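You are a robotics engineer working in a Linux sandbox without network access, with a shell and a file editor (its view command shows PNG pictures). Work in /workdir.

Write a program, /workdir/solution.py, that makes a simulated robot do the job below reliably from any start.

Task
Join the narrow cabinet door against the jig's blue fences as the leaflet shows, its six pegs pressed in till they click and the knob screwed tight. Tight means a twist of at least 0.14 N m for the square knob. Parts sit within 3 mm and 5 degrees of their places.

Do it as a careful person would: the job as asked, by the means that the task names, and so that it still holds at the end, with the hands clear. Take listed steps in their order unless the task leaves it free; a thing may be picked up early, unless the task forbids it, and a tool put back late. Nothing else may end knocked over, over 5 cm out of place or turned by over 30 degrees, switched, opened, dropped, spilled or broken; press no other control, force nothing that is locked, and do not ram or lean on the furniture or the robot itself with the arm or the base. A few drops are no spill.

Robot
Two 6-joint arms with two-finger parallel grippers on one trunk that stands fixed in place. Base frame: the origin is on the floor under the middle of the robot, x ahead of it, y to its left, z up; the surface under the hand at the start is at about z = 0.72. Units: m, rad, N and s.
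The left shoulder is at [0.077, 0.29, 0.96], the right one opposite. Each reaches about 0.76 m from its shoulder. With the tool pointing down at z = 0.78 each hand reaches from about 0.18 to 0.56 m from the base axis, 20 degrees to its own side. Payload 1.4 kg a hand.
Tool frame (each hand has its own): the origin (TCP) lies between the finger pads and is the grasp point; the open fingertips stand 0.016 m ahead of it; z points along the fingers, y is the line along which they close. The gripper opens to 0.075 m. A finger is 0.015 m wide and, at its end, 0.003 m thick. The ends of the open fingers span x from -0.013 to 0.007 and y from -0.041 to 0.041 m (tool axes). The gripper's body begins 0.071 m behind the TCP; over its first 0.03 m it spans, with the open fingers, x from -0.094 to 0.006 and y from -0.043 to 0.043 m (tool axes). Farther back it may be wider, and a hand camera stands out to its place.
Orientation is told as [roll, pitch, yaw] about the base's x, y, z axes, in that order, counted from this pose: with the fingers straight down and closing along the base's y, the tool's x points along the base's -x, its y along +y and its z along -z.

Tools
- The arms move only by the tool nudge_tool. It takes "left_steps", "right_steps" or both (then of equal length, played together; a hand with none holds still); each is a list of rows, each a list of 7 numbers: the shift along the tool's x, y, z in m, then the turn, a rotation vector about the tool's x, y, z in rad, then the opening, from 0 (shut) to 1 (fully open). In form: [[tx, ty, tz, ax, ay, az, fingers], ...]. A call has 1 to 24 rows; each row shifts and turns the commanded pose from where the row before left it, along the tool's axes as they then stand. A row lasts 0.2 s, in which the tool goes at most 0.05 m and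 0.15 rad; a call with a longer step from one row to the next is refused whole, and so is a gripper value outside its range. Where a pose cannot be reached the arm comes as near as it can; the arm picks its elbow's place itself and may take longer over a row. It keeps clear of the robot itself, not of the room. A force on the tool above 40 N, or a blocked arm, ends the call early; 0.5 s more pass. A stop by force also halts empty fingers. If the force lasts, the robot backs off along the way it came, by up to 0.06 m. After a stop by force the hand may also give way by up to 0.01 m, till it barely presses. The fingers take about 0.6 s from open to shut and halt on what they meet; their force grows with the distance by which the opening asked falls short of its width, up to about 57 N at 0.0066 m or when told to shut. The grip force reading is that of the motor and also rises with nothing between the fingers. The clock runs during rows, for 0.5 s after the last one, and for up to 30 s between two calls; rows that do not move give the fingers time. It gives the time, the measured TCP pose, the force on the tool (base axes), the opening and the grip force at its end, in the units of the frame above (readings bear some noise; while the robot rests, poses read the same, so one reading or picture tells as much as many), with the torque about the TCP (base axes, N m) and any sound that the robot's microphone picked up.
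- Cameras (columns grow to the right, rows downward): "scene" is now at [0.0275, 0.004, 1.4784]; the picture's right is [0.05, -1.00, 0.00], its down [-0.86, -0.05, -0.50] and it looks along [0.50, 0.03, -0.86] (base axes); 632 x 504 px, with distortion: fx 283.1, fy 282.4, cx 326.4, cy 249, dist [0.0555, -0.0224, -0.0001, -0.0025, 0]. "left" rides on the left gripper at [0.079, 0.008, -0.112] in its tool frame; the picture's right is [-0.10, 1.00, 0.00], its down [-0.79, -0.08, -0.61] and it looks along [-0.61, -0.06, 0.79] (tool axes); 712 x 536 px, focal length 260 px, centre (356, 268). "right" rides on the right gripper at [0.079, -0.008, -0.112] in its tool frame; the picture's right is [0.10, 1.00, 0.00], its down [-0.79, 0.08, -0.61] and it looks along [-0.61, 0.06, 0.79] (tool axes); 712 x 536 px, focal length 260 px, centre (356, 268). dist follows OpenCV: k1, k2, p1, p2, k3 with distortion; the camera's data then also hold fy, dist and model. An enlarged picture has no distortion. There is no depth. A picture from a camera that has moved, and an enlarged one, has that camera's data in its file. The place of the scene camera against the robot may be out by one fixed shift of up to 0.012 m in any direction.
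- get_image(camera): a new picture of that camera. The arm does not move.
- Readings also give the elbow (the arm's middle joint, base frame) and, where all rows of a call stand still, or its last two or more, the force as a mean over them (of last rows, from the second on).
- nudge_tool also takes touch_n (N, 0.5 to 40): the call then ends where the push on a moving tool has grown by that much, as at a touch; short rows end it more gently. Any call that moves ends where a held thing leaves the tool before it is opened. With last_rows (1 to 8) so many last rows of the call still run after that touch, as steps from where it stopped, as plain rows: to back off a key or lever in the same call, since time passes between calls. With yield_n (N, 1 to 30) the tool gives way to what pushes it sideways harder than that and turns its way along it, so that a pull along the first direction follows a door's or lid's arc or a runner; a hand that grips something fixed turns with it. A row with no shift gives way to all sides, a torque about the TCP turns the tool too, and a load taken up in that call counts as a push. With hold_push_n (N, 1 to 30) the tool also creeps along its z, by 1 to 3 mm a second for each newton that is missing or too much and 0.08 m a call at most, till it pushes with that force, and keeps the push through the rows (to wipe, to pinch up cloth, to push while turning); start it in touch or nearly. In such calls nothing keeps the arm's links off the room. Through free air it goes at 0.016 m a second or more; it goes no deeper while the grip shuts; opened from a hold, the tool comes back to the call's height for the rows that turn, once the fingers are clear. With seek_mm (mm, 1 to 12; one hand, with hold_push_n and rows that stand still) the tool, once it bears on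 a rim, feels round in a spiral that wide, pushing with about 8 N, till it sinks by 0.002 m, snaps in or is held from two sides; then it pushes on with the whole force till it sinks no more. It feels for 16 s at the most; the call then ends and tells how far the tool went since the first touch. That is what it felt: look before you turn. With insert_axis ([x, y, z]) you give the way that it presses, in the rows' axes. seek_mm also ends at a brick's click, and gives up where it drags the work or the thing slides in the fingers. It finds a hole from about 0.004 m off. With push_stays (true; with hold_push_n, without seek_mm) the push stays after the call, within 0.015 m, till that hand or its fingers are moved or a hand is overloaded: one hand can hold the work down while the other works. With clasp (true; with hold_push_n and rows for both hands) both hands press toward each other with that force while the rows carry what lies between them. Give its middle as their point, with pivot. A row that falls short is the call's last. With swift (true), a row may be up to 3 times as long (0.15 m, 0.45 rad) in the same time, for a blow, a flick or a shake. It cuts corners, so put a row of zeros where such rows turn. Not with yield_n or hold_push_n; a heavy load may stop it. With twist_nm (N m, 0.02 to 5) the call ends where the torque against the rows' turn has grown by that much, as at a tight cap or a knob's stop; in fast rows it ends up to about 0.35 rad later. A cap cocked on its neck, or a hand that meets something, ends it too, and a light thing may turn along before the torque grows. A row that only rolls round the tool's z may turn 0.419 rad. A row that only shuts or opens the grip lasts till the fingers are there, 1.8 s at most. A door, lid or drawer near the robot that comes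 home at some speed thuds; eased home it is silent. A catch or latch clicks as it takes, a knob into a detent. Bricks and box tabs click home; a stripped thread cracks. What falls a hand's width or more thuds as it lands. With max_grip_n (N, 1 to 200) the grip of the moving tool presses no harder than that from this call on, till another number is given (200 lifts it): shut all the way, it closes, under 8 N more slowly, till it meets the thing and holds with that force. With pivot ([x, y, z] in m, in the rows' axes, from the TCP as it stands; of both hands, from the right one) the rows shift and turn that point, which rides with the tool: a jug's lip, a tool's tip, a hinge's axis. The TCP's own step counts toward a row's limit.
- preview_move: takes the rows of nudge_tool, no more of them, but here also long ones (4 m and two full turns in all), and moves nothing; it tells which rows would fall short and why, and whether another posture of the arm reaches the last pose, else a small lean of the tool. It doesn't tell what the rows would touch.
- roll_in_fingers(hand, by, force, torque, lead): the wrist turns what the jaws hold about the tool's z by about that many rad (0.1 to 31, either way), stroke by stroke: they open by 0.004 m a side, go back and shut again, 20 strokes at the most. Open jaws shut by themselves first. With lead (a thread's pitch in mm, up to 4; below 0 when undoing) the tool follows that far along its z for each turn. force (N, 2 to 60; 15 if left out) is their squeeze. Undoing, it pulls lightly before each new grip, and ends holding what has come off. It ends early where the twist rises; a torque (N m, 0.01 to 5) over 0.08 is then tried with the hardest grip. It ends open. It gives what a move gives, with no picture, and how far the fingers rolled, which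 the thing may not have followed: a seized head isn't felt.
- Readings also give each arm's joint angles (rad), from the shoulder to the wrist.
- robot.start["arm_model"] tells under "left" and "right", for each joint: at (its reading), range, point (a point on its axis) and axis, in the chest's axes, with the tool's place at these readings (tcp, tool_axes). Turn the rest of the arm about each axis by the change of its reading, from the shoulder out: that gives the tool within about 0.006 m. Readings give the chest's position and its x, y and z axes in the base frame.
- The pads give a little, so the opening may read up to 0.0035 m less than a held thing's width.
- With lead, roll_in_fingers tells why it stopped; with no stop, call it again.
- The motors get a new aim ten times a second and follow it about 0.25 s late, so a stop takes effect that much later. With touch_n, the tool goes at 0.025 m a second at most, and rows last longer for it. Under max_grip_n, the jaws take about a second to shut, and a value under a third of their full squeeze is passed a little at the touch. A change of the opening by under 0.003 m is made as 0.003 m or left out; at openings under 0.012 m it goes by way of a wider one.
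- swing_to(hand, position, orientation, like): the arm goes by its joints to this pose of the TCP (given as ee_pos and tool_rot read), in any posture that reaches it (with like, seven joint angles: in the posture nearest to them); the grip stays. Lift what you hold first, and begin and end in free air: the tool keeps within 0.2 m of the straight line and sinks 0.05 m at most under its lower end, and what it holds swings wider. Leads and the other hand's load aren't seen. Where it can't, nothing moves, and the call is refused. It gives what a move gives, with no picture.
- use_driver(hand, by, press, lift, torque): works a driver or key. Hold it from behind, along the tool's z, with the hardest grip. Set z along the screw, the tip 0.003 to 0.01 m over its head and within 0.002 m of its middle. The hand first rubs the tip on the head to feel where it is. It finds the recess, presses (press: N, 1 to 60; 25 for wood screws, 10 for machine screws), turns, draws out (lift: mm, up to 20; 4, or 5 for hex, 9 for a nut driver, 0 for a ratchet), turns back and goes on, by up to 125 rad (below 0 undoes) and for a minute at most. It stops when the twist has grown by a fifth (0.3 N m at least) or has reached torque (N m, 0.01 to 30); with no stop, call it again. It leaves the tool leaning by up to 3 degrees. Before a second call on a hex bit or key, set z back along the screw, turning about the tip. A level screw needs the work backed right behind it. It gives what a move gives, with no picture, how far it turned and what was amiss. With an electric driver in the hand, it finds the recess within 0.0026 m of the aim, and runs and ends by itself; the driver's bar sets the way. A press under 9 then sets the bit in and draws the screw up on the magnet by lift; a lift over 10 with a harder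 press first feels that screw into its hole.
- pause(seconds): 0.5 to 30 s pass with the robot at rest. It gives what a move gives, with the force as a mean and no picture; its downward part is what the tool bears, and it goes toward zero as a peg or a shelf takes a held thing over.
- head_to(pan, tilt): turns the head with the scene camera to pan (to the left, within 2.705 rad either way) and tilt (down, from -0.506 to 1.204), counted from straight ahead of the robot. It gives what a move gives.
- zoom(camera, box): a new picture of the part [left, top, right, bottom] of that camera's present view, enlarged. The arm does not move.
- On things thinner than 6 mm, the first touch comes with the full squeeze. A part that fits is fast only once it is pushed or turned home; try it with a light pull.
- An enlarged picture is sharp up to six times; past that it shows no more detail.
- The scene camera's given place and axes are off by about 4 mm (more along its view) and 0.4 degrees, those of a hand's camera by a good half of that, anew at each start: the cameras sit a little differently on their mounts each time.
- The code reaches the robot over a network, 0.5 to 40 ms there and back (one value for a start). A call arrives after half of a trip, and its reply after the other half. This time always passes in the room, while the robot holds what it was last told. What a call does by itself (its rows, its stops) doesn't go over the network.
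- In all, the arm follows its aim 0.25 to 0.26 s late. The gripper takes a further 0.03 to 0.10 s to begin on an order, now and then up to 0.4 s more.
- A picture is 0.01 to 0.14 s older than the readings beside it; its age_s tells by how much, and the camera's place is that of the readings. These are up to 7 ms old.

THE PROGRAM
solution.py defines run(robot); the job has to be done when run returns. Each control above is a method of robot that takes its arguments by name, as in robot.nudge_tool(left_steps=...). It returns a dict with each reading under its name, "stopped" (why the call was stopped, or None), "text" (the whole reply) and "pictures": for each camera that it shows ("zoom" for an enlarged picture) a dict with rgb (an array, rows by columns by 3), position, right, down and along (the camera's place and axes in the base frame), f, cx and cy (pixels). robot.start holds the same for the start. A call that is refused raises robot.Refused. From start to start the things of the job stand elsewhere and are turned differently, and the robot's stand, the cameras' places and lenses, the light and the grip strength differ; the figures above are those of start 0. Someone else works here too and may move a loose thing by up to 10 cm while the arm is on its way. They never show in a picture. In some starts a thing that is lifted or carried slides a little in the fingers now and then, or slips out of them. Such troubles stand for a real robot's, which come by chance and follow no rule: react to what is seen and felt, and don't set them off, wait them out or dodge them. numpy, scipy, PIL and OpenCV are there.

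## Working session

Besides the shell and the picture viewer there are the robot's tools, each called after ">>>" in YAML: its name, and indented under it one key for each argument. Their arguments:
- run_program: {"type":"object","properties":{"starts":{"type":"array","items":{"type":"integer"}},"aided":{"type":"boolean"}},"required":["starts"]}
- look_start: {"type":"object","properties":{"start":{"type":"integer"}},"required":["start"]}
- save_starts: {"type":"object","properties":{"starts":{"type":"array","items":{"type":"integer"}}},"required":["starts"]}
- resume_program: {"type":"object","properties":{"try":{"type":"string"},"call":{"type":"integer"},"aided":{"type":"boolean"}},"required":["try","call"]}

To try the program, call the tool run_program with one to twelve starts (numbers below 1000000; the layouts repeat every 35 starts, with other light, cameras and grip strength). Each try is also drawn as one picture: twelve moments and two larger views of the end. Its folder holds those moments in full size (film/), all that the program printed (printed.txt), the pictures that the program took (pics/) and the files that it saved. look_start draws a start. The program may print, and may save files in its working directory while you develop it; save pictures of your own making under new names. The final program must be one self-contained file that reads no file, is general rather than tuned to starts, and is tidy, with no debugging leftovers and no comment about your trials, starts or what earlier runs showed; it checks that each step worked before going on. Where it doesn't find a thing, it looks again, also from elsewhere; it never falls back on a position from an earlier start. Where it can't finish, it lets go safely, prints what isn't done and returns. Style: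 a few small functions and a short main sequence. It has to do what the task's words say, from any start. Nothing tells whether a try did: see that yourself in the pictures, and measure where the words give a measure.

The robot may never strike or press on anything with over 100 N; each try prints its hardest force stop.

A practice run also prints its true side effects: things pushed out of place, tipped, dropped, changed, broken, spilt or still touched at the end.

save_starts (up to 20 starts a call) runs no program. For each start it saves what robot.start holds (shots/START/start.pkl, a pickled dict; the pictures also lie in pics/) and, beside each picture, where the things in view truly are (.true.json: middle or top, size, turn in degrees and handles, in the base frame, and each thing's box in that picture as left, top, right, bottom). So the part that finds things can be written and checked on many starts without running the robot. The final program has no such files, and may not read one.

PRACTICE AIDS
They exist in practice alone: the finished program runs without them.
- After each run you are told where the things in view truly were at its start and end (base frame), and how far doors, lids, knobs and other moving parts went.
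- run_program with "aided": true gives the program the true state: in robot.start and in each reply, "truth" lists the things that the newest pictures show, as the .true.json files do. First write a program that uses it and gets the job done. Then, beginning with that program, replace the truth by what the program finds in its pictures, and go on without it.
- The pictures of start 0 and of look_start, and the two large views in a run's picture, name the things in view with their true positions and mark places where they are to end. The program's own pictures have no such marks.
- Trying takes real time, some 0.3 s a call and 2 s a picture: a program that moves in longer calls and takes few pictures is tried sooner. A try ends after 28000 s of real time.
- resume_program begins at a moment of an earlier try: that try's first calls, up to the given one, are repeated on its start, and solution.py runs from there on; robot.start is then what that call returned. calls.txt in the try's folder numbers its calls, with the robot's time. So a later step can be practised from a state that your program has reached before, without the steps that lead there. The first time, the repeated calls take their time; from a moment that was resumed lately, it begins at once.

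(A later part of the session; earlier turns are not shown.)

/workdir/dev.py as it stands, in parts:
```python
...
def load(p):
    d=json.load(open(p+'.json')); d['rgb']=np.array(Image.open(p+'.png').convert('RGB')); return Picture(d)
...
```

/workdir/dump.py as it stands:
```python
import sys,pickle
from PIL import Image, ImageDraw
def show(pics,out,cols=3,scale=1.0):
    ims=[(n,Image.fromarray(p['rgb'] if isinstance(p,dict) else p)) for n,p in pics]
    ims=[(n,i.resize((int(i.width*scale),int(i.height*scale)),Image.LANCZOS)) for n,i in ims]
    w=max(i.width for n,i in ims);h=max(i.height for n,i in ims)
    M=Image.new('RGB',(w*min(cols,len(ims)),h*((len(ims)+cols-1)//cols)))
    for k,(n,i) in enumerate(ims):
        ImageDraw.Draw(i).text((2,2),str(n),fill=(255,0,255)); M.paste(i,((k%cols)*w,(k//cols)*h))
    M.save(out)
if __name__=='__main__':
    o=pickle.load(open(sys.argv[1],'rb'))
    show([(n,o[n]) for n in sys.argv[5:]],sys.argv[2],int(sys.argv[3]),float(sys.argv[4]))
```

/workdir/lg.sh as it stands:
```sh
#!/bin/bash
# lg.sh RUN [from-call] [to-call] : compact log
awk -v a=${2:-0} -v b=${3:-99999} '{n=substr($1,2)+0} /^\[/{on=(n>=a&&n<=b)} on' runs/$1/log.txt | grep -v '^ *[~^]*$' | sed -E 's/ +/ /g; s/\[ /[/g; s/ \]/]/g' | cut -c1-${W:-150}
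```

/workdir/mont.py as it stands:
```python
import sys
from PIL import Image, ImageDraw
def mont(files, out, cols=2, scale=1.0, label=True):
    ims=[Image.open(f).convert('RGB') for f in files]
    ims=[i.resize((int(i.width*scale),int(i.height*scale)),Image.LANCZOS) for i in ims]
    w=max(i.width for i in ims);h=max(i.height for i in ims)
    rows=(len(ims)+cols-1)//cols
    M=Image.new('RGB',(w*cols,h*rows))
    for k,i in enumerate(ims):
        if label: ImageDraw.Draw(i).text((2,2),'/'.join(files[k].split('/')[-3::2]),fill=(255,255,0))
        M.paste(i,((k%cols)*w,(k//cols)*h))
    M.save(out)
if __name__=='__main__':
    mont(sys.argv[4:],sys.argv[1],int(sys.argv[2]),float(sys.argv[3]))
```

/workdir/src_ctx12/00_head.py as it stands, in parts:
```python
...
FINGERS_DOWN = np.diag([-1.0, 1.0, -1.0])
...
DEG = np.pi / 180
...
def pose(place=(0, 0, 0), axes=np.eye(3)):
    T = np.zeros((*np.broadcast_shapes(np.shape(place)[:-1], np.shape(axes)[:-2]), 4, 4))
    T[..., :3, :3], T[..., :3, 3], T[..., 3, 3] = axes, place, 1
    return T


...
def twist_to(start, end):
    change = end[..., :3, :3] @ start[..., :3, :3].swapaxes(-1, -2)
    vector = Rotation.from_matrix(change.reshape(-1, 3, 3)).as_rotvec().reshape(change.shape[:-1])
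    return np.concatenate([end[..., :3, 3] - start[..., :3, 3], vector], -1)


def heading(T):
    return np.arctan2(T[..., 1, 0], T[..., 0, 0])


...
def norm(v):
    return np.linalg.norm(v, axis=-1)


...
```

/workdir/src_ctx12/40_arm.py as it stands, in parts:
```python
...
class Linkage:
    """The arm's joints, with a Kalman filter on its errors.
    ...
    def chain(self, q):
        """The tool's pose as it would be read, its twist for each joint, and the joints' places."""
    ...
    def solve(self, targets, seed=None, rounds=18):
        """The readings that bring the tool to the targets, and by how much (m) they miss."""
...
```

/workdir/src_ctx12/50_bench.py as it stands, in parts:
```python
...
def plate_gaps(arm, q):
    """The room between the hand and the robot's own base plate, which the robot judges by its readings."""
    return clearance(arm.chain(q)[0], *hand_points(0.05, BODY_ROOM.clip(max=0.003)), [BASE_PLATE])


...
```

```bash
cd /workdir && W=170 ./lg.sh 048_start139 2036 2056 | grep -v "press \["; echo ...; W=170 ./lg.sh 048_start139 2163 2380 | grep -v "press \[\|  shift" | cut -c1-150 | head -70; ls runs/048_start139/o23[01]* runs/048_start139/o24[1-9]*
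```

```text
[2038] grasp right knob [0.56 -0.08 0.75] tilt 20 miss [0.3 0.8 -0.6 -0.4 0.4 -0.2] [2.8 1. 0.1]
[2041] turned right False 90 z 0.989 [0.74 0.73 0.] False
[2046] o230 look right 0.41 arm [2. 1.1 2. 0.1 -0.2 0.1] knob 0.11 [1.1 -0.8 0.8]
[2046] TROUBLE knob_height < stroke < screw_knob < go_on < attempt Trouble('the knob is not on its stud')
[2054] fallen knob [(1.31, 0.69, 1), (1.3, 0.66, 1), (1.3, 0.66, 1)]
[2054] o231 found, missing [] [('knob', 0.69, 1)]
[2055] o232 inspect stile 0.93 0.89 [-0.2 0. 0.3]
[2055] offset door 22.263 [-11.05 -5.23] -3.857
...
[2163] fallen knob [(1.73, 0.93, 0), (1.73, 0.93, 0), (1.72, 0.93, 0)]
[2163] o246 found, missing [] []
[2163] plan knob left 2.737 2.093
[2169] o247 look left 0.90 arm [0.6 0.6 -0.2 -0.2 -0.1 0.1] knob 0.86 [0.8 -1.8 0.6]
[2181] grasp left knob [0.56 -0.09 0.75] tilt 40 miss [-0.4 0.1 -1. 0.5 0.1 0.2] [-1.2 0.6 -0.3]
[2184] o248 hold knob 0.93 w29.6 [-0.3 -0.1 -0.6 0.6 -0.7 0.3]
[2186] o249 look left 0.38 arm [-0.3 1.2 -0.9 0.2 0. -0.] knob rail 0.21 [0.5 -2.7 0.3]
[2187] o250 hold knob 0.91 w29.3 [-1. -0.2 0.7 0.4 -4.3 -0.5]
[2217] o251 look left 0.44 arm [0.7 -0.4 -1. 0.1 0. 0.] knob rail 0.19 [3.5 -2.7 0.6]
[2217] TROUBLE bring_over < fit_in < set_knob < screw_knob < go_on < attempt Trouble('the knob rail is not where it was')
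[2219] o252 hold knob 0.95 w29.3 [-0.9 -0.3 0.9 0.5 -2.8 -0.4]
[2220] o253 look left 0.54 arm [-0.1 -0.6 -2.5 -0.3 0.2 0.1]
[2222] put left knob [0.56 -0.09 0.75] miss [-4.1 1.8 -1.4 -0.7 -0.5 0.2] [0.7 -1.1 3.2]
[2232] fallen knob [(1.42, 0.71, 0), (1.41, 0.69, 0), (1.41, 0.71, 1)]
[2232] o254 found, missing [] [('knob', 0.71, 0)]
[2233] o255 inspect stile 0.92 0.89 [-0.1 -0. 0.2]
[2233] offset door 4.692 [-0.78 -0.15] -0.488
[2235] o256 look right 0.87 arm [-0.1 0.8 0.3 -0.1 -0. 0.1] stile 0.91 [0. -0.1 -0.]
[2239] beside right 22 [-4.74 -0.34 0.75]
[2241] shift [11.2 -1.1 -1.1] err [-7.4 0.3 1.] dq [-15. 22. -36.] q3 1.42 [-6. -1.5 4.]
[2241] pushed [-1.4 0.3 1. 0.6 1.6 -0.5] [-6. -1.5 4.]
[2245] o257 inspect stile 0.95 0.89 [-0.1 -0. 0.2]
[2245] offset door 1.314 [-0.31 -0.08] 0.184
[2248] o258 look right 0.87 arm [-0.6 -0.1 -0.1 0. 0.1 0.1] knob 0.86 [0.4 0.6 -0.5]
[2255] grasp right knob [0.56 -0.08 0.75] tilt 20 miss [0.7 0.3 -0.7 -0.4 0.3 0.1] [-3.4 -1.5 0.1]
[2258] turned right False 90 z 0.529 [0.93 0.02 0.] False
[2263] o259 look right 0.86 arm [-0.3 -0. -0.5 0. 0.1 -0.1] knob 0.84 [0.3 0.5 1.3]
[2272] grasp right knob [0.56 -0.08 0.75] tilt 20 miss [1. -0.3 -0.3 0.1 0.3 -0.3] [-0.3 -0.4 -0.2]
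[2275] turned right False 90 z 0.401 [1.41 0.07 0.] False
[2280] o260 look right 0.85 arm [-0.2 -0.3 -0.6 0.1 -0. -0.1] knob 0.80 [0.8 0.5 0.7]
[2294] grasp right knob [0.56 -0.08 0.75] tilt 21 miss [0.1 -0.2 -0.8 0. 0.4 0.2] [1.2 -0.3 -0.7]
[2297] turned right False 89 z -0.120 [1.51 0.38 0.] False
[2302] o261 look right 0.86 arm [-0.5 -0.1 -0.4 0. -0. -0.1] knob 0.84 [0.8 0.5 -0.2]
[2307] grasp right knob [0.56 -0.08 0.75] tilt 21 miss [0.8 0.4 -0.6 -0. 0.2 -0.1] [-2.8 -1.9 0.5]
[2310] turned right False 89 z -0.300 [1.58 0.51 0.] False
[2315] o262 look right 0.84 arm [-0.1 0.1 -0.6 0.1 0. 0.] knob 0.77 [-0.2 -0.2 0.2]
[2322] grasp right knob [0.56 -0.08 0.75] tilt 20 miss [0.8 0.3 -0.6 -0.2 0.1 -0.2] [1.2 0.4 -0.6]
[2325] turned right False 89 z 0.764 [1.59 0.59 0.] False
[2330] o263 look right 0.86 arm [0.1 -0.1 -0.9 0.1 -0.1 0.] knob 0.87 [0.5 0.2 0.4]
[2335] grasp right knob [0.56 -0.08 0.75] tilt 30 miss [0.7 0.2 -0.2 -0.3 0.1 -0.1] [-2.4 -0.6 0.5]
[2337] > stopped in row 4 (right hand): the torque grew by the amount asked; the commanded pose is now the measured one
[2338] turned right False 6 z -0.815 [2.03 1.23 0.] True
[2343] o264 look right 0.77 arm [1.3 -1.1 -0.4 0.2 -0.1 -0.1] knob 0.57 [1.1 1.2 0.2]
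[2353] grasp right knob [0.56 -0.08 0.75] tilt 20 miss [0.4 0.3 -1.1 -0.1 0.4 0.1] [2.4 1.3 -0.3]
[2355] > stopped in row 22 (right hand): the torque grew by the amount asked; the commanded pose is now the measured one
[2356] turned right True 16 z -2.471 [2.82 1.21 0.] True
[2360] o265 look right 0.84 arm [0.3 -0.2 -0.3 -0. -0.1 0.] knob 0.87 [0.4 0.5 0.5]
[2360] DONE 13 3512
[2363] o266 inspect stile 0.96 0.89 [-0.1 -0. 0.1]
[2363] offset door 2.995 [-1.93 -0.07] -0.361
[2365] o267 look right 0.87 arm [0.3 0.6 0.3 0. -0.1 0.1] stile 0.91 [0.2 -0.1 -0.1]
[2374] beside right 22 [-4.3 0.49 -0.41]
[2376] shift [9.7 0.4 -0.4] err [-6.9 -0.6 0.8] dq [-11. 19. -33.] q3 1.41 [-5.3 -2.1 3.4]
[2376] pushed [-0.9 -0.6 0.8 -0.1 1.5 -0.2] [-5.3 -2.1 3.4]
[2380] o268 inspect stile 0.96 0.89 [-0.2 -0. 0.2]
[2380] offset door 0.366 [-1.26 -0.55] 0.020
[2380] FINAL [[-0.9, -1.3, 0.0], [-1.0, -1.3, 0.0], [-1.1, -1.4, 0.1], [-1.0, -1.1, 0.1], [-0.9, -0.8, 0.1], [-0.8, -1.0, 0.0], [-0.3, -0.6, 0.0]]
runs/048_start139/o230_look.jpg
runs/048_start139/o231_found.jpg
runs/048_start139/o241_look.jpg
runs/048_start139/o242_inspect.jpg
runs/048_start139/o243_look.jpg
runs/048_start139/o244_inspect.jpg
runs/048_start139/o245_look.jpg
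runs/048_start139/o246_found.jpg
runs/048_start139/o247_look.jpg
runs/048_start139/o248_hold.jpg
runs/048_start139/o249_look.jpg
```

```bash
cd /workdir && cat > t_r.py <<'E'
from dev import *
R=pickle.load(open(f'runs/{sys.argv[1]}/rec.pkl','rb')); a,b=int(sys.argv[2]),int(sys.argv[3])
for r in R:
    if a<=r['call']<=b:
        s=r['side']; print(r['call'],s[0],r['by'],len(r['commands']),'pos',(r['pose'][:3,3]*1000).round(1),'hd',round(heading(r['pose']@pose(axes=FINGERS_DOWN))/DEG),'q',r['q'].round(2),'F',r['reply'][s+'_ft_force'],'M',r['reply'][s+'_moment'],'w',r['reply'][s+'_width'],r['reply']['stopped'] and r['reply']['stopped'][:20] or '')
E
python t_r.py 048_start139 1994 2002; python t_r.py 048_start139 2037 2047; python mont.py tmp/a.png 2 1 runs/048_start139/o229_look.jpg runs/048_start139/o230_look.jpg
```

```text
1994 r lower 2 pos [557.4 -88.1 783.2] hd 42 q [ 0.4   1.02  1.07  0.66  1.45 -0.3 ] F [-0.5, -0.3, -0.7] M [-0.01, -0.03, -0.04] w 0.0651 
1995 r lower 2 pos [556.7 -88.2 782.5] hd 42 q [ 0.4   1.02  1.07  0.66  1.45 -0.3 ] F [1.7, 0.5, -0.1] M [0.02, 0.0, 0.01] w 0.0651 
1996 r close_on 2 pos [554.4 -89.7 781.2] hd 42 q [ 0.4   1.02  1.08  0.66  1.45 -0.3 ] F [0.1, -0.2, 0.3] M [0.0, 0.01, -0.02] w 0.0293 
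1998 r follow 31 pos [556.8 -76.9 783. ] hd -48 q [0.45 1.23 0.65 1.11 1.89 1.29] F [-3.4, -3.0, -2.1] M [0.06, -0.02, 0.05] w 0.0293 
1999 r let_go 2 pos [554.4 -78.5 781.1] hd -48 q [0.45 1.23 0.65 1.12 1.89 1.29] F [1.6, 1.2, -0.3] M [-0.03, 0.02, 0.02] w 0.0374 
2000 r follow 5 pos [558.5 -75.8 821.9] hd -48 q [0.45 1.26 0.43 1.3  1.9  1.29] F [-1.6, -1.1, -0.2] M [0.03, 0.0, -0.01] w 0.0374 
2002 r follow 16 pos [548.9 -77.1 798.5] hd -44 q [0.45 1.31 0.42 1.3  1.87 1.24] F [-11.7, -5.9, 4.6] M [0.15, -0.17, -0.04] w 0.0554 
2037 r lower 2 pos [561.9 -86.5 783.6] hd 41 q [ 0.4   1.04  1.03  0.67  1.47 -0.29] F [0.1, 0.2, -0.1] M [-0.01, 0.02, 0.05] w 0.0651 
2038 r lower 2 pos [559.7 -86.4 782.3] hd 41 q [ 0.4   1.04  1.04  0.68  1.47 -0.29] F [2.8, 1.0, 0.1] M [-0.03, -0.01, 0.03] w 0.0651 
2039 r close_on 2 pos [558.3 -86.2 780.9] hd 41 q [ 0.4   1.03  1.05  0.66  1.47 -0.28] F [0.8, 0.2, -0.3] M [0.0, 0.01, 0.03] w 0.0296 
2041 r follow 31 pos [563.  -77.8 781.4] hd -48 q [0.45 1.29 0.53 1.17 1.9  1.29] F [-2.2, -2.4, 0.7] M [0.07, 0.03, 0.03] w 0.0296 
2042 r let_go 2 pos [559.3 -79.9 775.9] hd -49 q [0.45 1.29 0.55 1.17 1.9  1.3 ] F [3.8, 1.5, -0.8] M [-0.02, 0.03, 0.06] w 0.0374 
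2043 r follow 5 pos [558.3 -80.2 794.5] hd -49 q [0.45 1.34 0.39 1.3  1.9  1.31] F [-22.1, -10.6, -3.9] M [0.03, -0.06, 0.01] w 0.0374 
2044 r follow 16 pos [552.6 -88.7 803.5] hd 40 q [ 0.4   1.01  0.99  0.78  1.45 -0.28] F [3.4, 1.9, -1.2] M [-0.06, 0.02, -0.03] w 0.0546 
2047 r follow 5 pos [547.7 -90.5 854.9] hd 40 q [ 0.4   1.01  0.79  1.03  1.45 -0.28] F [-4.1, -0.4, -0.2] M [0.02, -0.02, -0.03] w 0.0546 
```

View /workdir/tmp/a.png

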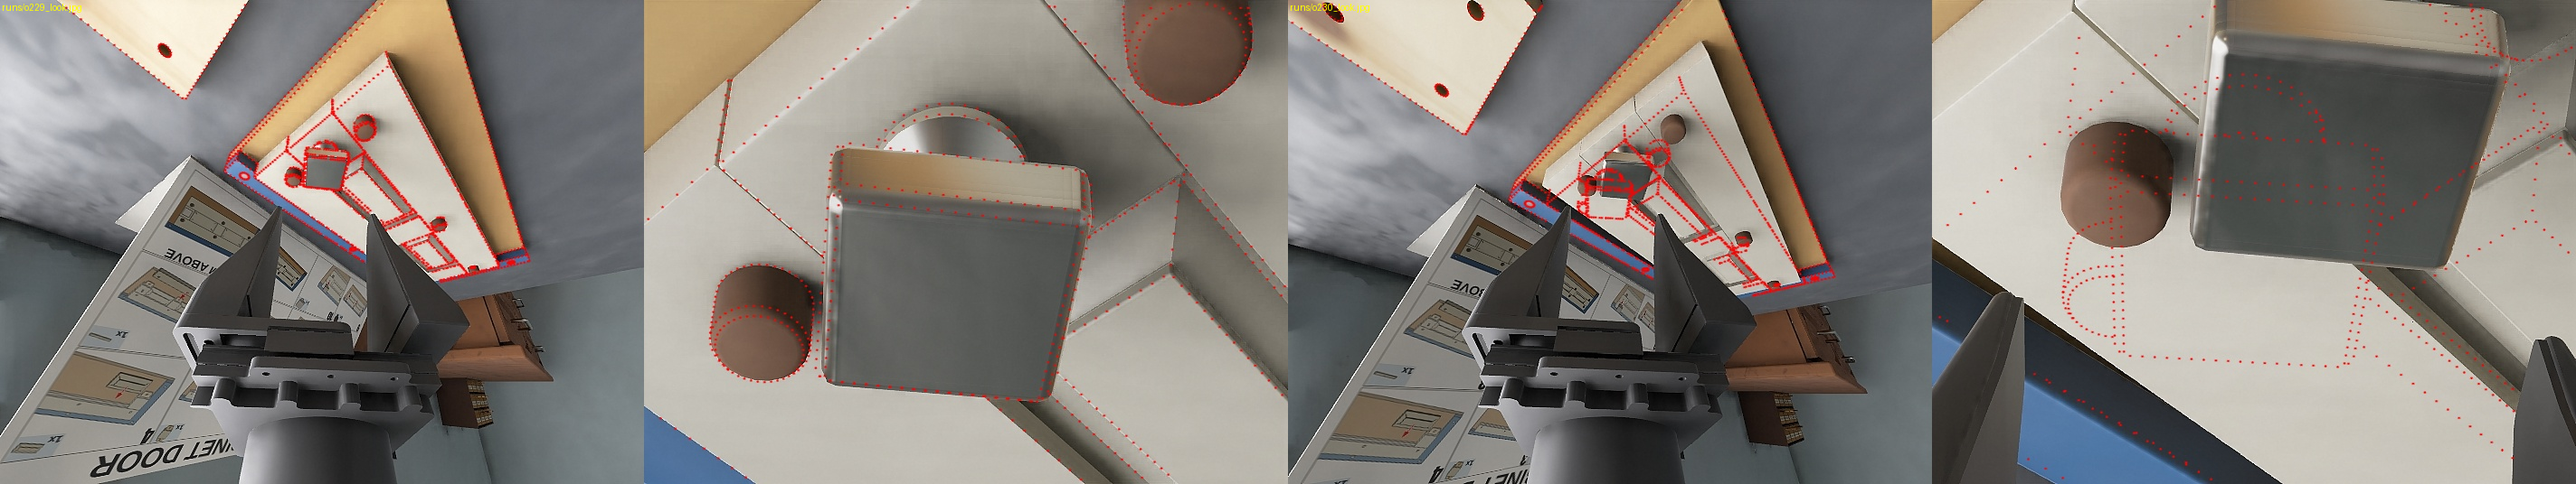

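```bash
cd /workdir && python t_r.py 048_start139 1443 1456; echo; python t_r.py 048_start138 55 68; cat > t_rise.py <<'E'
from dev import *
rows=[]
for d in sorted(glob.glob('runs/04[78]_*')):
    R=pickle.load(open(d+'/rec.pkl','rb'))
    for r in R:
        s=r['side']; F=norm(r['reply'][s+'_ft_force']); st=r['reply']['stopped'] or ''
        if 'limit' in st or (F>18 and r['by']=='follow'): print(d[-3:],r['call'],s[0],r['by'],len(r['commands']),'elbow',r['q0'][2].round(2),r['q'][2].round(2),'F',round(F),'dz',round((r['commands'][-1]-r['c0'])[2,3]*1000),st[:30])
E
python t_rise.py
```

```text
1443 r lower 2 pos [ 738.5 -203.6  743.7] hd -28 q [ 0.08  1.34  0.86 -0.01  1.43  0.41] F [-0.2, -0.7, 0.6] M [-0.01, 0.01, 0.02] w 0.0 
1444 r follow 6 pos [ 738.4 -215.5  736.4] hd -28 q [ 0.05  1.35  0.88 -0.05  1.38  0.4 ] F [-4.2, -0.1, 7.7] M [-0.14, 0.93, -0.01] w 0.0 
1446 r follow 5 pos [ 738.  -215.3  768.9] hd -28 q [0.05 1.27 0.9  0.01 1.38 0.4 ] F [3.3, 0.1, -1.0] M [0.01, -0.05, -0.02] w 0.0 
1448 r follow 6 pos [ 744.  -242.6  783.5] hd -4 q [0.1  1.41 0.46 0.42 1.68 0.12] F [-3.4, -1.5, 0.7] M [0.01, -0.05, -0.01] w 0.0371 
1451 r follow 6 pos [ 702.8 -246.3  756.6] hd -2 q [0.1  1.41 0.47 0.6  1.68 0.12] F [3.3, 0.0, -0.7] M [0.01, 0.02, 0.02] w 0.0371 
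1453 r follow 6 pos [ 708.1 -245.4  788.3] hd -2 q [0.1  1.37 0.43 0.65 1.68 0.12] F [-2.4, -0.4, -0.9] M [0.0, -0.07, 0.02] w 0.0371 
1455 r follow 6 pos [ 729.1 -243.7  851.6] hd -3 q [0.1  1.26 0.47 0.59 1.68 0.12] F [0.4, 0.1, 1.2] M [-0.02, -0.06, 0.0] w 0.0371 

55 l lower 2 pos [553.1  14.8 753.1] hd -90 q [ 0.5   1.23  0.79  0.77  1.16 -0.97] F [-3.0, 2.2, -0.8] M [0.01, -0.02, 0.01] w 0.042 
56 l lower 2 pos [552.7  14.1 752.4] hd -90 q [ 0.5   1.23  0.79  0.77  1.16 -0.97] F [0.6, 0.8, -0.3] M [0.04, 0.03, -0.04] w 0.042 
57 l lower 2 pos [554.6  12.6 750.6] hd -90 q [ 0.5   1.24  0.77  0.78  1.16 -0.97] F [0.1, 0.2, 0.8] M [0.09, 0.03, -0.02] w 0.042 
58 l lower 2 pos [554.7  12.6 750.8] hd -90 q [ 0.5   1.24  0.77  0.78  1.16 -0.97] F [2.2, -0.1, 1.9] M [0.11, 0.06, 0.0] w 0.042 
59 l lower 2 pos [554.6  12.6 750.7] hd -90 q [ 0.5   1.24  0.77  0.78  1.16 -0.97] F [3.2, -0.4, 3.5] M [0.12, 0.17, -0.02] w 0.042 
60 l let_go 2 pos [553.   13.3 748.9] hd -90 q [ 0.5   1.24  0.77  0.78  1.16 -0.97] F [1.9, -1.0, -0.3] M [-0.01, 0.0, 0.0] w 0.0498 
61 l follow 5 pos [553.5  12.8 784. ] hd -90 q [ 0.5   1.2   0.71  0.88  1.15 -0.97] F [2.3, -1.5, -0.8] M [0.01, -0.02, 0.01] w 0.0498 
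62 l follow 5 pos [549.   15.2 875.9] hd -89 q [ 0.5   1.17  0.41  1.2   1.16 -0.96] F [-14.6, 8.1, -4.8] M [0.02, -0.04, 0.01] w 0.0498 
66 l follow 34 pos [303.3  38.1 769.8] hd -144 q [ 0.76  0.44  2.21  0.25  1.08 -1.61] F [0.3, 0.2, 0.3] M [0.01, -0.03, 0.02] w 0.0699 
67 l follow 6 pos [305.1  36.2 882.3] hd -144 q [ 0.76  0.2   2.01  0.69  1.08 -1.61] F [0.7, -0.5, -0.6] M [-0.04, -0.04, 0.01] w 0.0699 
139 2043 r follow 5 elbow 0.55 0.39 F 25 dz 30 
```

```bash
cd /workdir && W=200 ./lg.sh 048_start138 61 80 | grep -v "press \["; sed -n 60,70p runs/048_start138/calls.txt | cut -c1-220; python - <<'E'
exec(open('dev.py').read())
R=pickle.load(open('runs/048_start138/rec.pkl','rb'))
start=pickle.load(open('shots/33/start.pkl','rb')); L=Linkage(start,'left')
for r in R:
    if r['call']==66:
        q=r['q0']
        for k,T in enumerate(r['commands']):
            for _ in range(3):
                there,tw,_=L.chain(q); q=q+np.linalg.solve(tw.T@tw+1e-6*np.eye(6),tw.T@twist_to(there,T))
            print(k+1,(T[:3,3]*1000).round(),'hd',round(heading(T@pose(axes=FINGERS_DOWN))/DEG),'tilt',round(np.arccos(-T[2,2])/DEG),q.round(2),'plate',round(plate_gaps(L,q[None])[0]*1000))
E
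```

```text
[63] > stopped (left hand): the force on the tool passed its limit at 42 N (the readings are from after the stop); the commanded pose is now the measured one
[64] o14 inspect stile 0.97 0.91 [-0. 0.2 0.1]
[64] offset stile -52.952 -6.220 -0.099
[65] > left hand out of reach, approached as far as the arm can: row 10 (row 10: the arm would meet the robot's body; short by 0.019 m and 0.07 rad) | stopped in row 11 (left hand): the arm was blocke
[66] TROUBLE travel < come_beside < push < push_forward < slide_home < join < go_on < attempt Trouble('the hand was stopped on its way')
[74] fallen stile [(1.99, 0.99, 0), (1.99, 0.99, 0), (1.89, 0.89, 2)]
[74] o15 found, missing [] [('panel', 0.85, 0), ('panel', 0.75, 0), ('knob', 0.77, 0)]
[75] o16 inspect stile 1.00 0.96 [-0.1 0. 0.1]
[75] offset stile -52.928 -6.216 -0.094
[77] o17 look left 0.90 arm [0. -1.1 1. 0. 0. -0.4] stile 0.99 [-0. -0.3 -0.]
60 81.2 s nudge_tool
61 82.8 s nudge_tool
62 84.3 s nudge_tool
63 85.2 s swing_to
64 85.3 s zoom
65 88.3 s nudge_tool
66 89.0 s swing_to
67 90.7 s nudge_tool
68 92.7 s swing_to
69 92.7 s zoom
70 92.7 s zoom
1 [ 163.  534. 1016.] hd 48 tilt 1 [  5.73  -8.57  22.12 -29.38   1.55 -14.33] plate -93
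2 [ 183.  506. 1008.] hd 41 tilt 3 [ -9.42   9.52  19.04 -50.47   1.33 -21.45] plate 30
3 [ 204.  479. 1001.] hd 34 tilt 5 [-19.3   47.73 -61.6   -8.2    1.47 -31.09] plate 30
4 [225. 451. 993.] hd 27 tilt 7 [-20.31  42.71 -54.58 -10.09   1.4  -32.4 ] plate 30
5 [246. 424. 986.] hd 21 tilt 9 [-15.29  43.11 -55.16 -15.9    2.41 -23.76] plate 30
6 [267. 397. 978.] hd 14 tilt 11 [-15.83  42.78 -53.89 -16.85   2.35 -21.29] plate 16
7 [288. 369. 971.] hd 7 tilt 12 [-23.09  37.86 -52.84 -21.88   4.4  -31.89] plate -30
8 [309. 342. 964.] hd 1 tilt 14 [ 35.82  34.53 -50.2   28.77  44.61 -34.18] plate 30
9 [330. 314. 956.] hd -6 tilt 16 [ 32.38  44.59 -66.21  31.88  47.39 -36.31] plate -103
10 [351. 287. 949.] hd -13 tilt 18 [ 34.47  42.87 -66.38  37.27  49.48 -34.27] plate 30
11 [372. 260. 941.] hd -20 tilt 19 [ 41.8   10.08 -65.82  34.12  56.24 -81.8 ] plate -88
12 [393. 232. 934.] hd -27 tilt 21 [ 38.02  13.35 -88.23  36.89  56.69 -64.44] plate 30
13 [413. 205. 926.] hd -34 tilt 22 [ 40.92  10.08 -77.87  14.35  58.39 -54.42] plate -62
14 [434. 177. 919.] hd -41 tilt 23 [ 34.68  10.83 -78.91  12.35  56.33 -60.32] plate 30
15 [455. 150. 912.] hd -48 tilt 25 [  68.83    5.49  -45.79 -130.85   82.08   60.69] plate -69
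16 [476. 123. 904.] hd -55 tilt 26 [  69.18   -0.48  -34.7  -134.72   82.97   58.53] plate 30
17 [497.  95. 897.] hd -63 tilt 27 [  65.7     3.13  -34.48 -131.59   80.58   56.59] plate -56
18 [518.  68. 889.] hd -70 tilt 28 [  23.57   24.83  -42.14 -133.11   70.09   11.72] plate 30
19 [539.  40. 882.] hd -78 tilt 29 [  23.55   22.74  -40.11 -130.96   67.91   11.59] plate -58
20 [550.  21. 874.] hd -80 tilt 28 [  24.56   24.89  -41.48 -134.16   69.77    9.45] plate 30
21 [547.  19. 867.] hd -73 tilt 27 [  25.94   33.55  -39.99 -153.84   70.61   16.75] plate -54
22 [544.  16. 861.] hd -66 tilt 25 [  25.16   32.49  -38.68 -154.29   70.13   17.85] plate 30
23 [541.  13. 854.] hd -59 tilt 24 [  25.73   33.17  -38.48 -155.51   70.52   18.52] plate 30
24 [538.  10. 847.] hd -52 tilt 24 [  25.67   32.98  -37.97 -155.63   70.56   18.51] plate 30
25 [534.   7. 840.] hd -45 tilt 24 [  25.68   33.03  -38.04 -155.62   70.62   18.64] plate 30
26 [531.   3. 833.] hd -38 tilt 24 [  25.7    33.07  -38.1  -155.62   70.68   18.76] plate 30
27 [527.  -1. 827.] hd -31 tilt 25 [  25.72   33.12  -38.17 -155.61   70.74   18.89] plate 30
28 [524.  -4. 820.] hd -24 tilt 27 [  25.73   33.17  -38.24 -155.6    70.79   19.01] plate 30
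29 [520.  -7. 814.] hd -17 tilt 28 [  25.75   33.21  -38.3  -155.6    70.85   19.13] plate 30
30 [517. -10. 808.] hd -10 tilt 30 [  25.77   33.26  -38.37 -155.59   70.91   19.26] plate 30
31 [514. -13. 802.] hd -2 tilt 32 [  25.78   33.3   -38.43 -155.59   70.97   19.38] plate 30
32 [512. -15. 797.] hd 4 tilt 34 [  25.79   33.34  -38.48 -155.59   71.01   19.47] plate 30
33 [511. -15. 796.] hd 6 tilt 34 [  25.8    33.35  -38.5  -155.58   71.02   19.5 ] plate 30
34 [511. -15. 796.] hd 6 tilt 34 [  25.8    33.35  -38.5  -155.58   71.02   19.5 ] plate 30
```

```bash
cd /workdir && grep -h "^\[[0-9]*\]    >" runs/04[678]_*/log.txt | sed -E 's/^\[[0-9]+\] +> //; s/[0-9.]+/N/g; s/left|right/H/g' | cut -c1-230 | sort | uniq -c | sort -rn | head -30; grep -c "out of reach, appr" runs/04[678]_*/log.txt | grep -v ":0"
```

```text
    188 heard: snap
     53 stopped in row N (H hand): the torque grew by the amount asked; the commanded pose is now the measured one
     45 H hand out of reach, approached as far as the arm can: row N (row N: the arm can't take that pose from this posture; short by N m and N rad)
     17 stopped in row N (H hand): the held thing H the tool; the commanded pose is now the measured one
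      6 stopped in row N (H hand): the force on the tool passed its limit at N N (the readings are from after the stop); the commanded pose is now the measured one
      5 stopped in row N (H hand): the force on the tool changed by as much as was asked; the commanded pose now lies on the row's line, as far along as the tool got
      3 H hand out of reach, approached as far as the arm can: row N (row N: joint N at its end (N is at the shoulder); short by N m and N rad)
      2 H hand out of reach, approached as far as the arm can: row N (row N: joint N, N at its end (N is at the shoulder); short by N m and N rad)
      1 stopped (H hand): the force on the tool passed its limit at N N (the readings are from after the stop); the commanded pose is now the measured one
      1 H hand out of reach, approached as far as the arm can: row N (row N: the arm would meet the robot's body; short by N m and N rad) | stopped in row N (H hand): the arm was blocked (arm near the robot's body); the commanded pose is 
runs/047_start127/log.txt:1
runs/048_start131/log.txt:49
runs/048_start138/log.txt:1
```

```bash
cd /workdir && W=190 ./lg.sh 048_start131 1500 1700 | grep -v "  shift" | awk '!/press \[|out of reach, appr/ || (++n%12==0)' | head -50; W=200 ./lg.sh 047_start127 | grep -B3 -A3 "out of reach, appr"; python t_r.py 048_start131 1524 1536 | cut -c1-170
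```

```text
[1508] > right hand out of reach, approached as far as the arm can: row 1 (row 1: the arm can't take that pose from this posture; short by 0.007 m and 0.0 rad)
[1514] press [-15.3 17. -1.9] flex [0. 0. 0.] [1.3 0.4 -0.1] 
[1521] > right hand out of reach, approached as far as the arm can: row 1 (row 1: the arm can't take that pose from this posture; short by 0.003 m and 0.0 rad)
[1527] > right hand out of reach, approached as far as the arm can: row 1 (row 1: the arm can't take that pose from this posture; short by 0.004 m and 0.0 rad)
[1533] press [-15.6 10.2 -1.6] flex [0. 0. 0.] [-0.2 -0.4 0.] 
[1540] > right hand out of reach, approached as far as the arm can: row 1 (row 1: the arm can't take that pose from this posture; short by 0.004 m and 0.0 rad)
[1546] press [-13. 5.5 1.1] flex [0. 0. 0.] [0.8 -1. -0.1] 
[1552] press [-12.3 4.1 -1.6] flex [0. 0. 0.] [0.2 0.1 -0.6] 
[1562] press [-15.4 -3.1 -8.2] flex [0. 0. 0.] [-1. -1. 1.2] 
[1574] press [9.6 -1.5 1.5] flex [0. 0. 0.] [4.3 0.3 -0.4] 
[1580] grasp right knob [0.55 -0.14 0.75] tilt 10 miss [-9.2 -1.9 -1.2 3.8 2.9 -84.8] [0.8 -0.1 0.]
[1580] TROUBLE close_on < stroke < screw_knob < go_on < attempt Trouble("the fingers don't get round the knob")
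[1588] fallen knob [(1.41, 0.72, 0), (1.41, 0.72, 0), (1.41, 0.71, 0)]
[1588] o183 found, missing [] [('knob', 0.72, 0)]
[1589] o184 inspect stile 0.96 0.89 [-0. -0.1 0.1]
[1589] offset door 25.856 [-17.64 -13.62] -3.693
[1591] o185 look right 0.76 arm [-0.1 -0.3 0.1 -0. -0. 0.2] stile 0.89 [-0.3 -0.5 0.1]
[1596] beside right 28 [-5.22 0.31 0.02]
[1598] shift [15.6 -0.3 -0.3] err [-7.7 -1.7 0.8] dq [-20. 29. -50.] q3 1.36 [-6.5 -1.5 5.6]
[1598] pushed [-1.7 -1.7 0.8 -0.4 2.1 -0.9] [-6.5 -1.5 5.6]
[1602] o186 inspect stile 0.97 0.91 [-0.1 -0.2 0.2]
[1602] offset door 4.377 [-15.91 -14.14] -0.739
[1604] o187 look right 0.82 arm [-0.2 0.1 0.4 -0. 0. 0.] stile 0.89 [-0.1 -0.1 -0.]
[1606] press [2.5 1.5 -3.6] flex [0. 0. 0.] [-0.6 -0.5 0.3] 
[1609] beside right 22 [-6.05 -0.26 0.05]
[1611] shift [12.7 -0.2 0.3] err [-8.5 -1.2 0.2] dq [-13. 22. -41.] q3 1.60 [-5.5 -0.8 6.7]
[1611] pushed [-0.5 -1.2 0.2 0.3 1.9 -0.4] [-5.5 -0.8 6.7]
[1615] o188 inspect stile 0.96 0.90 [-0.1 -0.2 0.2]
[1615] offset door 0.566 [-15.35 -14.84] 0.070
[1618] o189 look right 0.69 arm [-0.3 1.6 0.2 -0. 0. 0.1] stile 0.83 [-0. 0.2 -0.1]
[1627] press [-1.6 -0.2 0.] flex [0. 0. 0.] [2.6 0.6 -0.4] 
[1630] beside right 22 [1.12 -4.71 -0.26]
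[1632] shift [-1.7 22.8 -1.1] err [1.2 -8.3 1.6] dq [41. 12. -19.] q3 0.90 [-4.3 -3.2 1.6]
[1632] pushed [1.2 3.7 1.6 -3.7 -0.9 1.4] [-4.3 -3.2 1.6]
[1636] o190 inspect stile 0.97 0.90 [-0.1 -0.1 0.1]
[1636] offset door 6.288 [-0.7 -3.67] 0.908
[1638] o191 look left 0.80 arm [-0.3 -0.2 -0.3 -0.1 0.2 -0.] stile 0.93 [-0.1 -0.2 0.2]
[1647] press [0.4 -0.3 -0.1] flex [0. 0. 0.] [-1.3 0.4 0.9] 
[1647] beside left 22 [-5.36 0.34 0.13]
[1649] shift [18.5 -0.4 -0.6] err [-12.3 1.9 0.3] dq [-17. 36. -63.] q3 1.54 [-7.2 2. 7.8]
[1649] pushed [-0.3 1.9 0.3 -0.1 2.3 0.4] [-7.2 2. 7.8]
[1653] o192 inspect stile 0.96 0.90 [-0.2 -0.2 0.2]
[1653] offset door 0.170 [-2.52 -3.04] 0.001
[1653] TROUBLE easiest < come_beside < push < square_up < screw_knob < go_on < attempt Trouble('no hand gets there')
[1659] fallen knob [(1.4, 0.76, 1), (1.4, 0.76, 1), (1.39, 0.76, 1)]
[1659] o193 found, missing [] [('knob', 0.76, 1)]
[1660] o194 inspect stile 0.97 0.90 [-0.1 -0.2 0.2]
[1660] offset door 0.170 [-2.52 -3.05] -0.004
[1662] o195 look right 0.80 arm [0.1 0.8 0.7 0.1 -0. -0.] stile 0.88 [0.5 0.7 -0.1]
[1672] beside right 22 [-0.16 -4.89 -1.03]
[1916] press [-1.4 -0.2 -0.1] flex [0. 0. 0.] [-0.7 -0.6 -0.3] 
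[1916] grasp right knob [0.55 -0.14 0.76] tilt 10 miss [1.4 0.2 0.1 -0. 0.7 -0.] [-0.7 -0.6 -0.3]
[1919] turned right False 105 z 3.600 [1.45 1.38 0.] False
[1921] > right hand out of reach, approached as far as the arm can: row 4 (row 4: joint 4 at its end (1 is at the shoulder); short by 0.006 m and 0.0 rad)
[1924] o244 look right 0.79 arm [0.3 -0.3 -0.2 -0.1 0.1 -0.2] knob 0.55 [0.7 -0.1 0.3]
[1926] press [-1. 1. -3.] flex [0. 0. 0.] [-1.7 -1.6 1.1] 
[1927] press [-1.9 0.1 -1.8] flex [0. 0. 0.] [0.5 -0.4 0.6] 
1524 r lower 2 pos [ 567.1 -153.   787.9] hd 24 q [ 0.26  1.41  0.27  1.24  1.48 -0.14] F [0.3, 0.3, 0.0] M [-0.04, 0.0, 0.01] w 0.0653 
1525 r lower 2 pos [ 567.  -152.8  787.3] hd 24 q [ 0.26  1.4   0.28  1.23  1.48 -0.14] F [-1.4, 0.0, 0.2] M [0.02, 0.0, 0.0] w 0.0653 
1526 r lower 2 pos [ 563.3 -153.   782.1] hd 24 q [ 0.26  1.43  0.25  1.26  1.48 -0.14] F [-0.3, 0.4, -1.2] M [0.0, 0.03, -0.03] w 0.0653 
1527 r lower 2 pos [ 566.3 -151.9  785.6] hd 24 q [ 0.26  1.41  0.27  1.24  1.48 -0.14] F [-1.1, -0.9, 0.5] M [-0.01, 0.0, -0.02] w 0.0653 
1528 r lower 2 pos [ 566.6 -151.7  786.4] hd 24 q [ 0.26  1.41  0.27  1.24  1.48 -0.14] F [0.6, 0.3, -0.3] M [-0.02, 0.0, -0.02] w 0.0653 
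1529 r lower 2 pos [ 566.  -151.4  787.5] hd 24 q [ 0.26  1.42  0.26  1.25  1.48 -0.15] F [0.1, -0.8, 0.0] M [0.0, 0.04, -0.06] w 0.0653 
1530 r lower 2 pos [ 565.3 -150.8  786.1] hd 25 q [ 0.26  1.41  0.26  1.24  1.48 -0.15] F [-0.7, -0.2, 0.1] M [-0.02, -0.05, -0.03] w 0.0653 
1531 r lower 2 pos [ 565.8 -149.9  785.1] hd 25 q [ 0.27  1.42  0.25  1.25  1.48 -0.15] F [1.2, 1.0, 0.0] M [0.01, 0.07, -0.03] w 0.0653 
1532 r lower 2 pos [ 566.  -149.5  784. ] hd 25 q [ 0.26  1.43  0.25  1.24  1.47 -0.15] F [1.8, -0.7, -0.3] M [0.0, 0.02, -0.06] w 0.0653 
1533 r lower 2 pos [ 566.9 -148.5  785.5] hd 25 q [ 0.27  1.41  0.26  1.23  1.47 -0.16] F [-0.2, -0.4, 0.0] M [-0.03, -0.03, -0.04] w 0.0653 
1534 r lower 2 pos [ 567.1 -148.1  786.1] hd 26 q [ 0.27  1.41  0.26  1.23  1.47 -0.16] F [-0.9, -0.4, 0.6] M [0.05, -0.04, 0.01] w 0.0653 
1535 r lower 2 pos [ 567.  -148.   786.2] hd 26 q [ 0.27  1.41  0.26  1.23  1.47 -0.16] F [0.3, -0.9, 0.1] M [0.01, 0.0, 0.03] w 0.0653 
1536 r lower 2 pos [ 571.  -146.5  790.2] hd 26 q [ 0.27  1.4   0.28  1.21  1.47 -0.16] F [0.4, -0.3, 2.5] M [0.06, 0.06, -0.03] w 0.0653 
```

```bash
cd /workdir && python t_r.py 048_start131 1488 1512 | cut -c1-170;  W=220 ./lg.sh 048_start131 1490 1508 | grep -v "press \["; python t_r.py 047_start127 1917 1923 | cut -c1-170
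```

```text
1488 r follow 29 pos [ 540.7 -146.5  811.8] hd -47 q [0.28 1.3  0.4  1.4  1.75 1.12] F [2.5, 0.6, -0.6] M [0.05, 0.07, -0.02] w 0.0553 
1495 r follow 102 pos [ 545.5 -152.4  804.7] hd -13 q [0.28 1.16 0.69 1.1  1.68 0.52] F [-3.0, -0.8, -0.2] M [0.0, 0.0, -0.02] w 0.0653 
1500 r follow 106 pos [ 562.6 -160.2  785. ] hd 19 q [ 0.25  1.26  0.59  1.07  1.51 -0.06] F [-0.5, 0.0, -0.9] M [0.01, -0.01, -0.05] w 0.0653 
1501 r lower 2 pos [ 561.8 -161.2  793.1] hd 20 q [ 0.25  1.26  0.56  1.11  1.51 -0.08] F [-3.8, -0.6, 0.4] M [0.02, -0.04, -0.02] w 0.0653 
1502 r lower 2 pos [ 564.8 -159.6  789.3] hd 20 q [ 0.25  1.33  0.43  1.16  1.51 -0.08] F [-0.2, -0.2, 0.6] M [-0.02, -0.06, -0.01] w 0.0653 
1503 r lower 2 pos [ 567.4 -158.8  791.7] hd 21 q [ 0.25  1.37  0.33  1.21  1.5  -0.09] F [-1.1, 0.6, 0.3] M [-0.01, 0.01, -0.01] w 0.0653 
1504 r lower 2 pos [ 567.  -159.   791.6] hd 21 q [ 0.25  1.37  0.33  1.22  1.5  -0.09] F [-0.3, 0.7, 0.2] M [0.0, -0.02, -0.03] w 0.0653 
1505 r lower 2 pos [ 567.1 -158.5  791.1] hd 21 q [ 0.25  1.38  0.31  1.23  1.5  -0.1 ] F [-1.4, 0.7, 1.5] M [0.03, -0.01, -0.05] w 0.0653 
1506 r lower 2 pos [ 567.2 -158.2  790.8] hd 21 q [ 0.25  1.39  0.29  1.24  1.5  -0.1 ] F [-0.1, 0.0, 1.2] M [0.03, 0.0, -0.05] w 0.0653 
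1507 r lower 2 pos [ 567.7 -155.9  784.6] hd 21 q [ 0.25  1.42  0.26  1.24  1.49 -0.1 ] F [1.1, 0.7, 0.1] M [0.01, 0.06, -0.03] w 0.0653 
1508 r lower 2 pos [ 567.6 -155.8  783.4] hd 21 q [ 0.25  1.42  0.26  1.23  1.49 -0.1 ] F [1.3, 0.4, 1.2] M [0.04, 0.04, -0.04] w 0.0653 
1509 r lower 2 pos [ 567.6 -155.9  783.6] hd 21 q [ 0.25  1.42  0.26  1.23  1.49 -0.1 ] F [1.6, -0.3, -0.1] M [0.04, 0.06, -0.04] w 0.0653 
1510 r lower 2 pos [ 567.2 -156.   783.9] hd 21 q [ 0.25  1.42  0.26  1.24  1.49 -0.1 ] F [1.9, -0.1, -0.9] M [-0.01, 0.02, -0.05] w 0.0653 
1511 r lower 2 pos [ 566.5 -155.4  785. ] hd 22 q [ 0.26  1.42  0.26  1.25  1.49 -0.11] F [1.5, -0.4, -0.4] M [0.07, 0.04, -0.03] w 0.0653 
1512 r lower 2 pos [ 566.5 -155.4  785. ] hd 22 q [ 0.26  1.42  0.26  1.25  1.49 -0.11] F [2.1, 0.6, -0.6] M [0.02, 0.04, -0.04] w 0.0653 
[1490] o182 look right 0.88 arm [-3.8 0.8 -0.9 -0.1 0.2 0.2] knob 0.90 [1.2 -0.8 0.5]
[1491] > right hand out of reach, approached as far as the arm can: row 16 (row 16: joint 4 at its end (1 is at the shoulder); short by 0.003 m and 0.052 rad)
[1492] > right hand out of reach, approached as far as the arm can: row 4 (row 4: joint 4, 6 at its end (1 is at the shoulder); short by 0.001 m and 0.052 rad)
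[1493] > right hand out of reach, approached as far as the arm can: row 1 (row 1: joint 4, 6 at its end (1 is at the shoulder); short by 0.001 m and 0.052 rad)
[1504] > right hand out of reach, approached as far as the arm can: row 1 (row 1: the arm can't take that pose from this posture; short by 0.005 m and 0.0 rad)
[1505] > right hand out of reach, approached as far as the arm can: row 1 (row 1: the arm can't take that pose from this posture; short by 0.003 m and 0.0 rad)
[1506] > right hand out of reach, approached as far as the arm can: row 1 (row 1: the arm can't take that pose from this posture; short by 0.004 m and 0.0 rad)
[1508] > right hand out of reach, approached as far as the arm can: row 1 (row 1: the arm can't take that pose from this posture; short by 0.007 m and 0.0 rad)
1917 r close_on 2 pos [ 550.  -138.7  787.3] hd 33 q [ 0.31  1.31  0.48  1.2   1.49 -0.23] F [-3.1, -0.7, 1.0] M [-0.04, -0.06, -0.01] w 0.0294 
1919 r follow 36 pos [ 552.  -135.7  786.7] hd -72 q [0.27 1.32 0.45 1.38 1.7  1.57] F [3.4, 1.3, -3.3] M [0.02, -0.02, 0.06] w 0.0294 
1920 r let_go 2 pos [ 553.3 -135.4  788.3] hd -72 q [0.27 1.32 0.46 1.37 1.7  1.57] F [0.3, 0.3, -1.1] M [0.0, 0.0, -0.01] w 0.0373 
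1921 r follow 5 pos [ 557.  -135.2  824.9] hd -73 q [0.27 1.34 0.26 1.51 1.7  1.57] F [-0.4, -0.3, -1.3] M [-0.03, 0.0, 0.03] w 0.0373 
1922 r follow 16 pos [ 550.4 -139.7  826.7] hd 18 q [0.3  0.93 1.07 0.78 1.53 0.02] F [3.6, 0.7, 0.7] M [0.0, 0.01, 0.0] w 0.0554 
```

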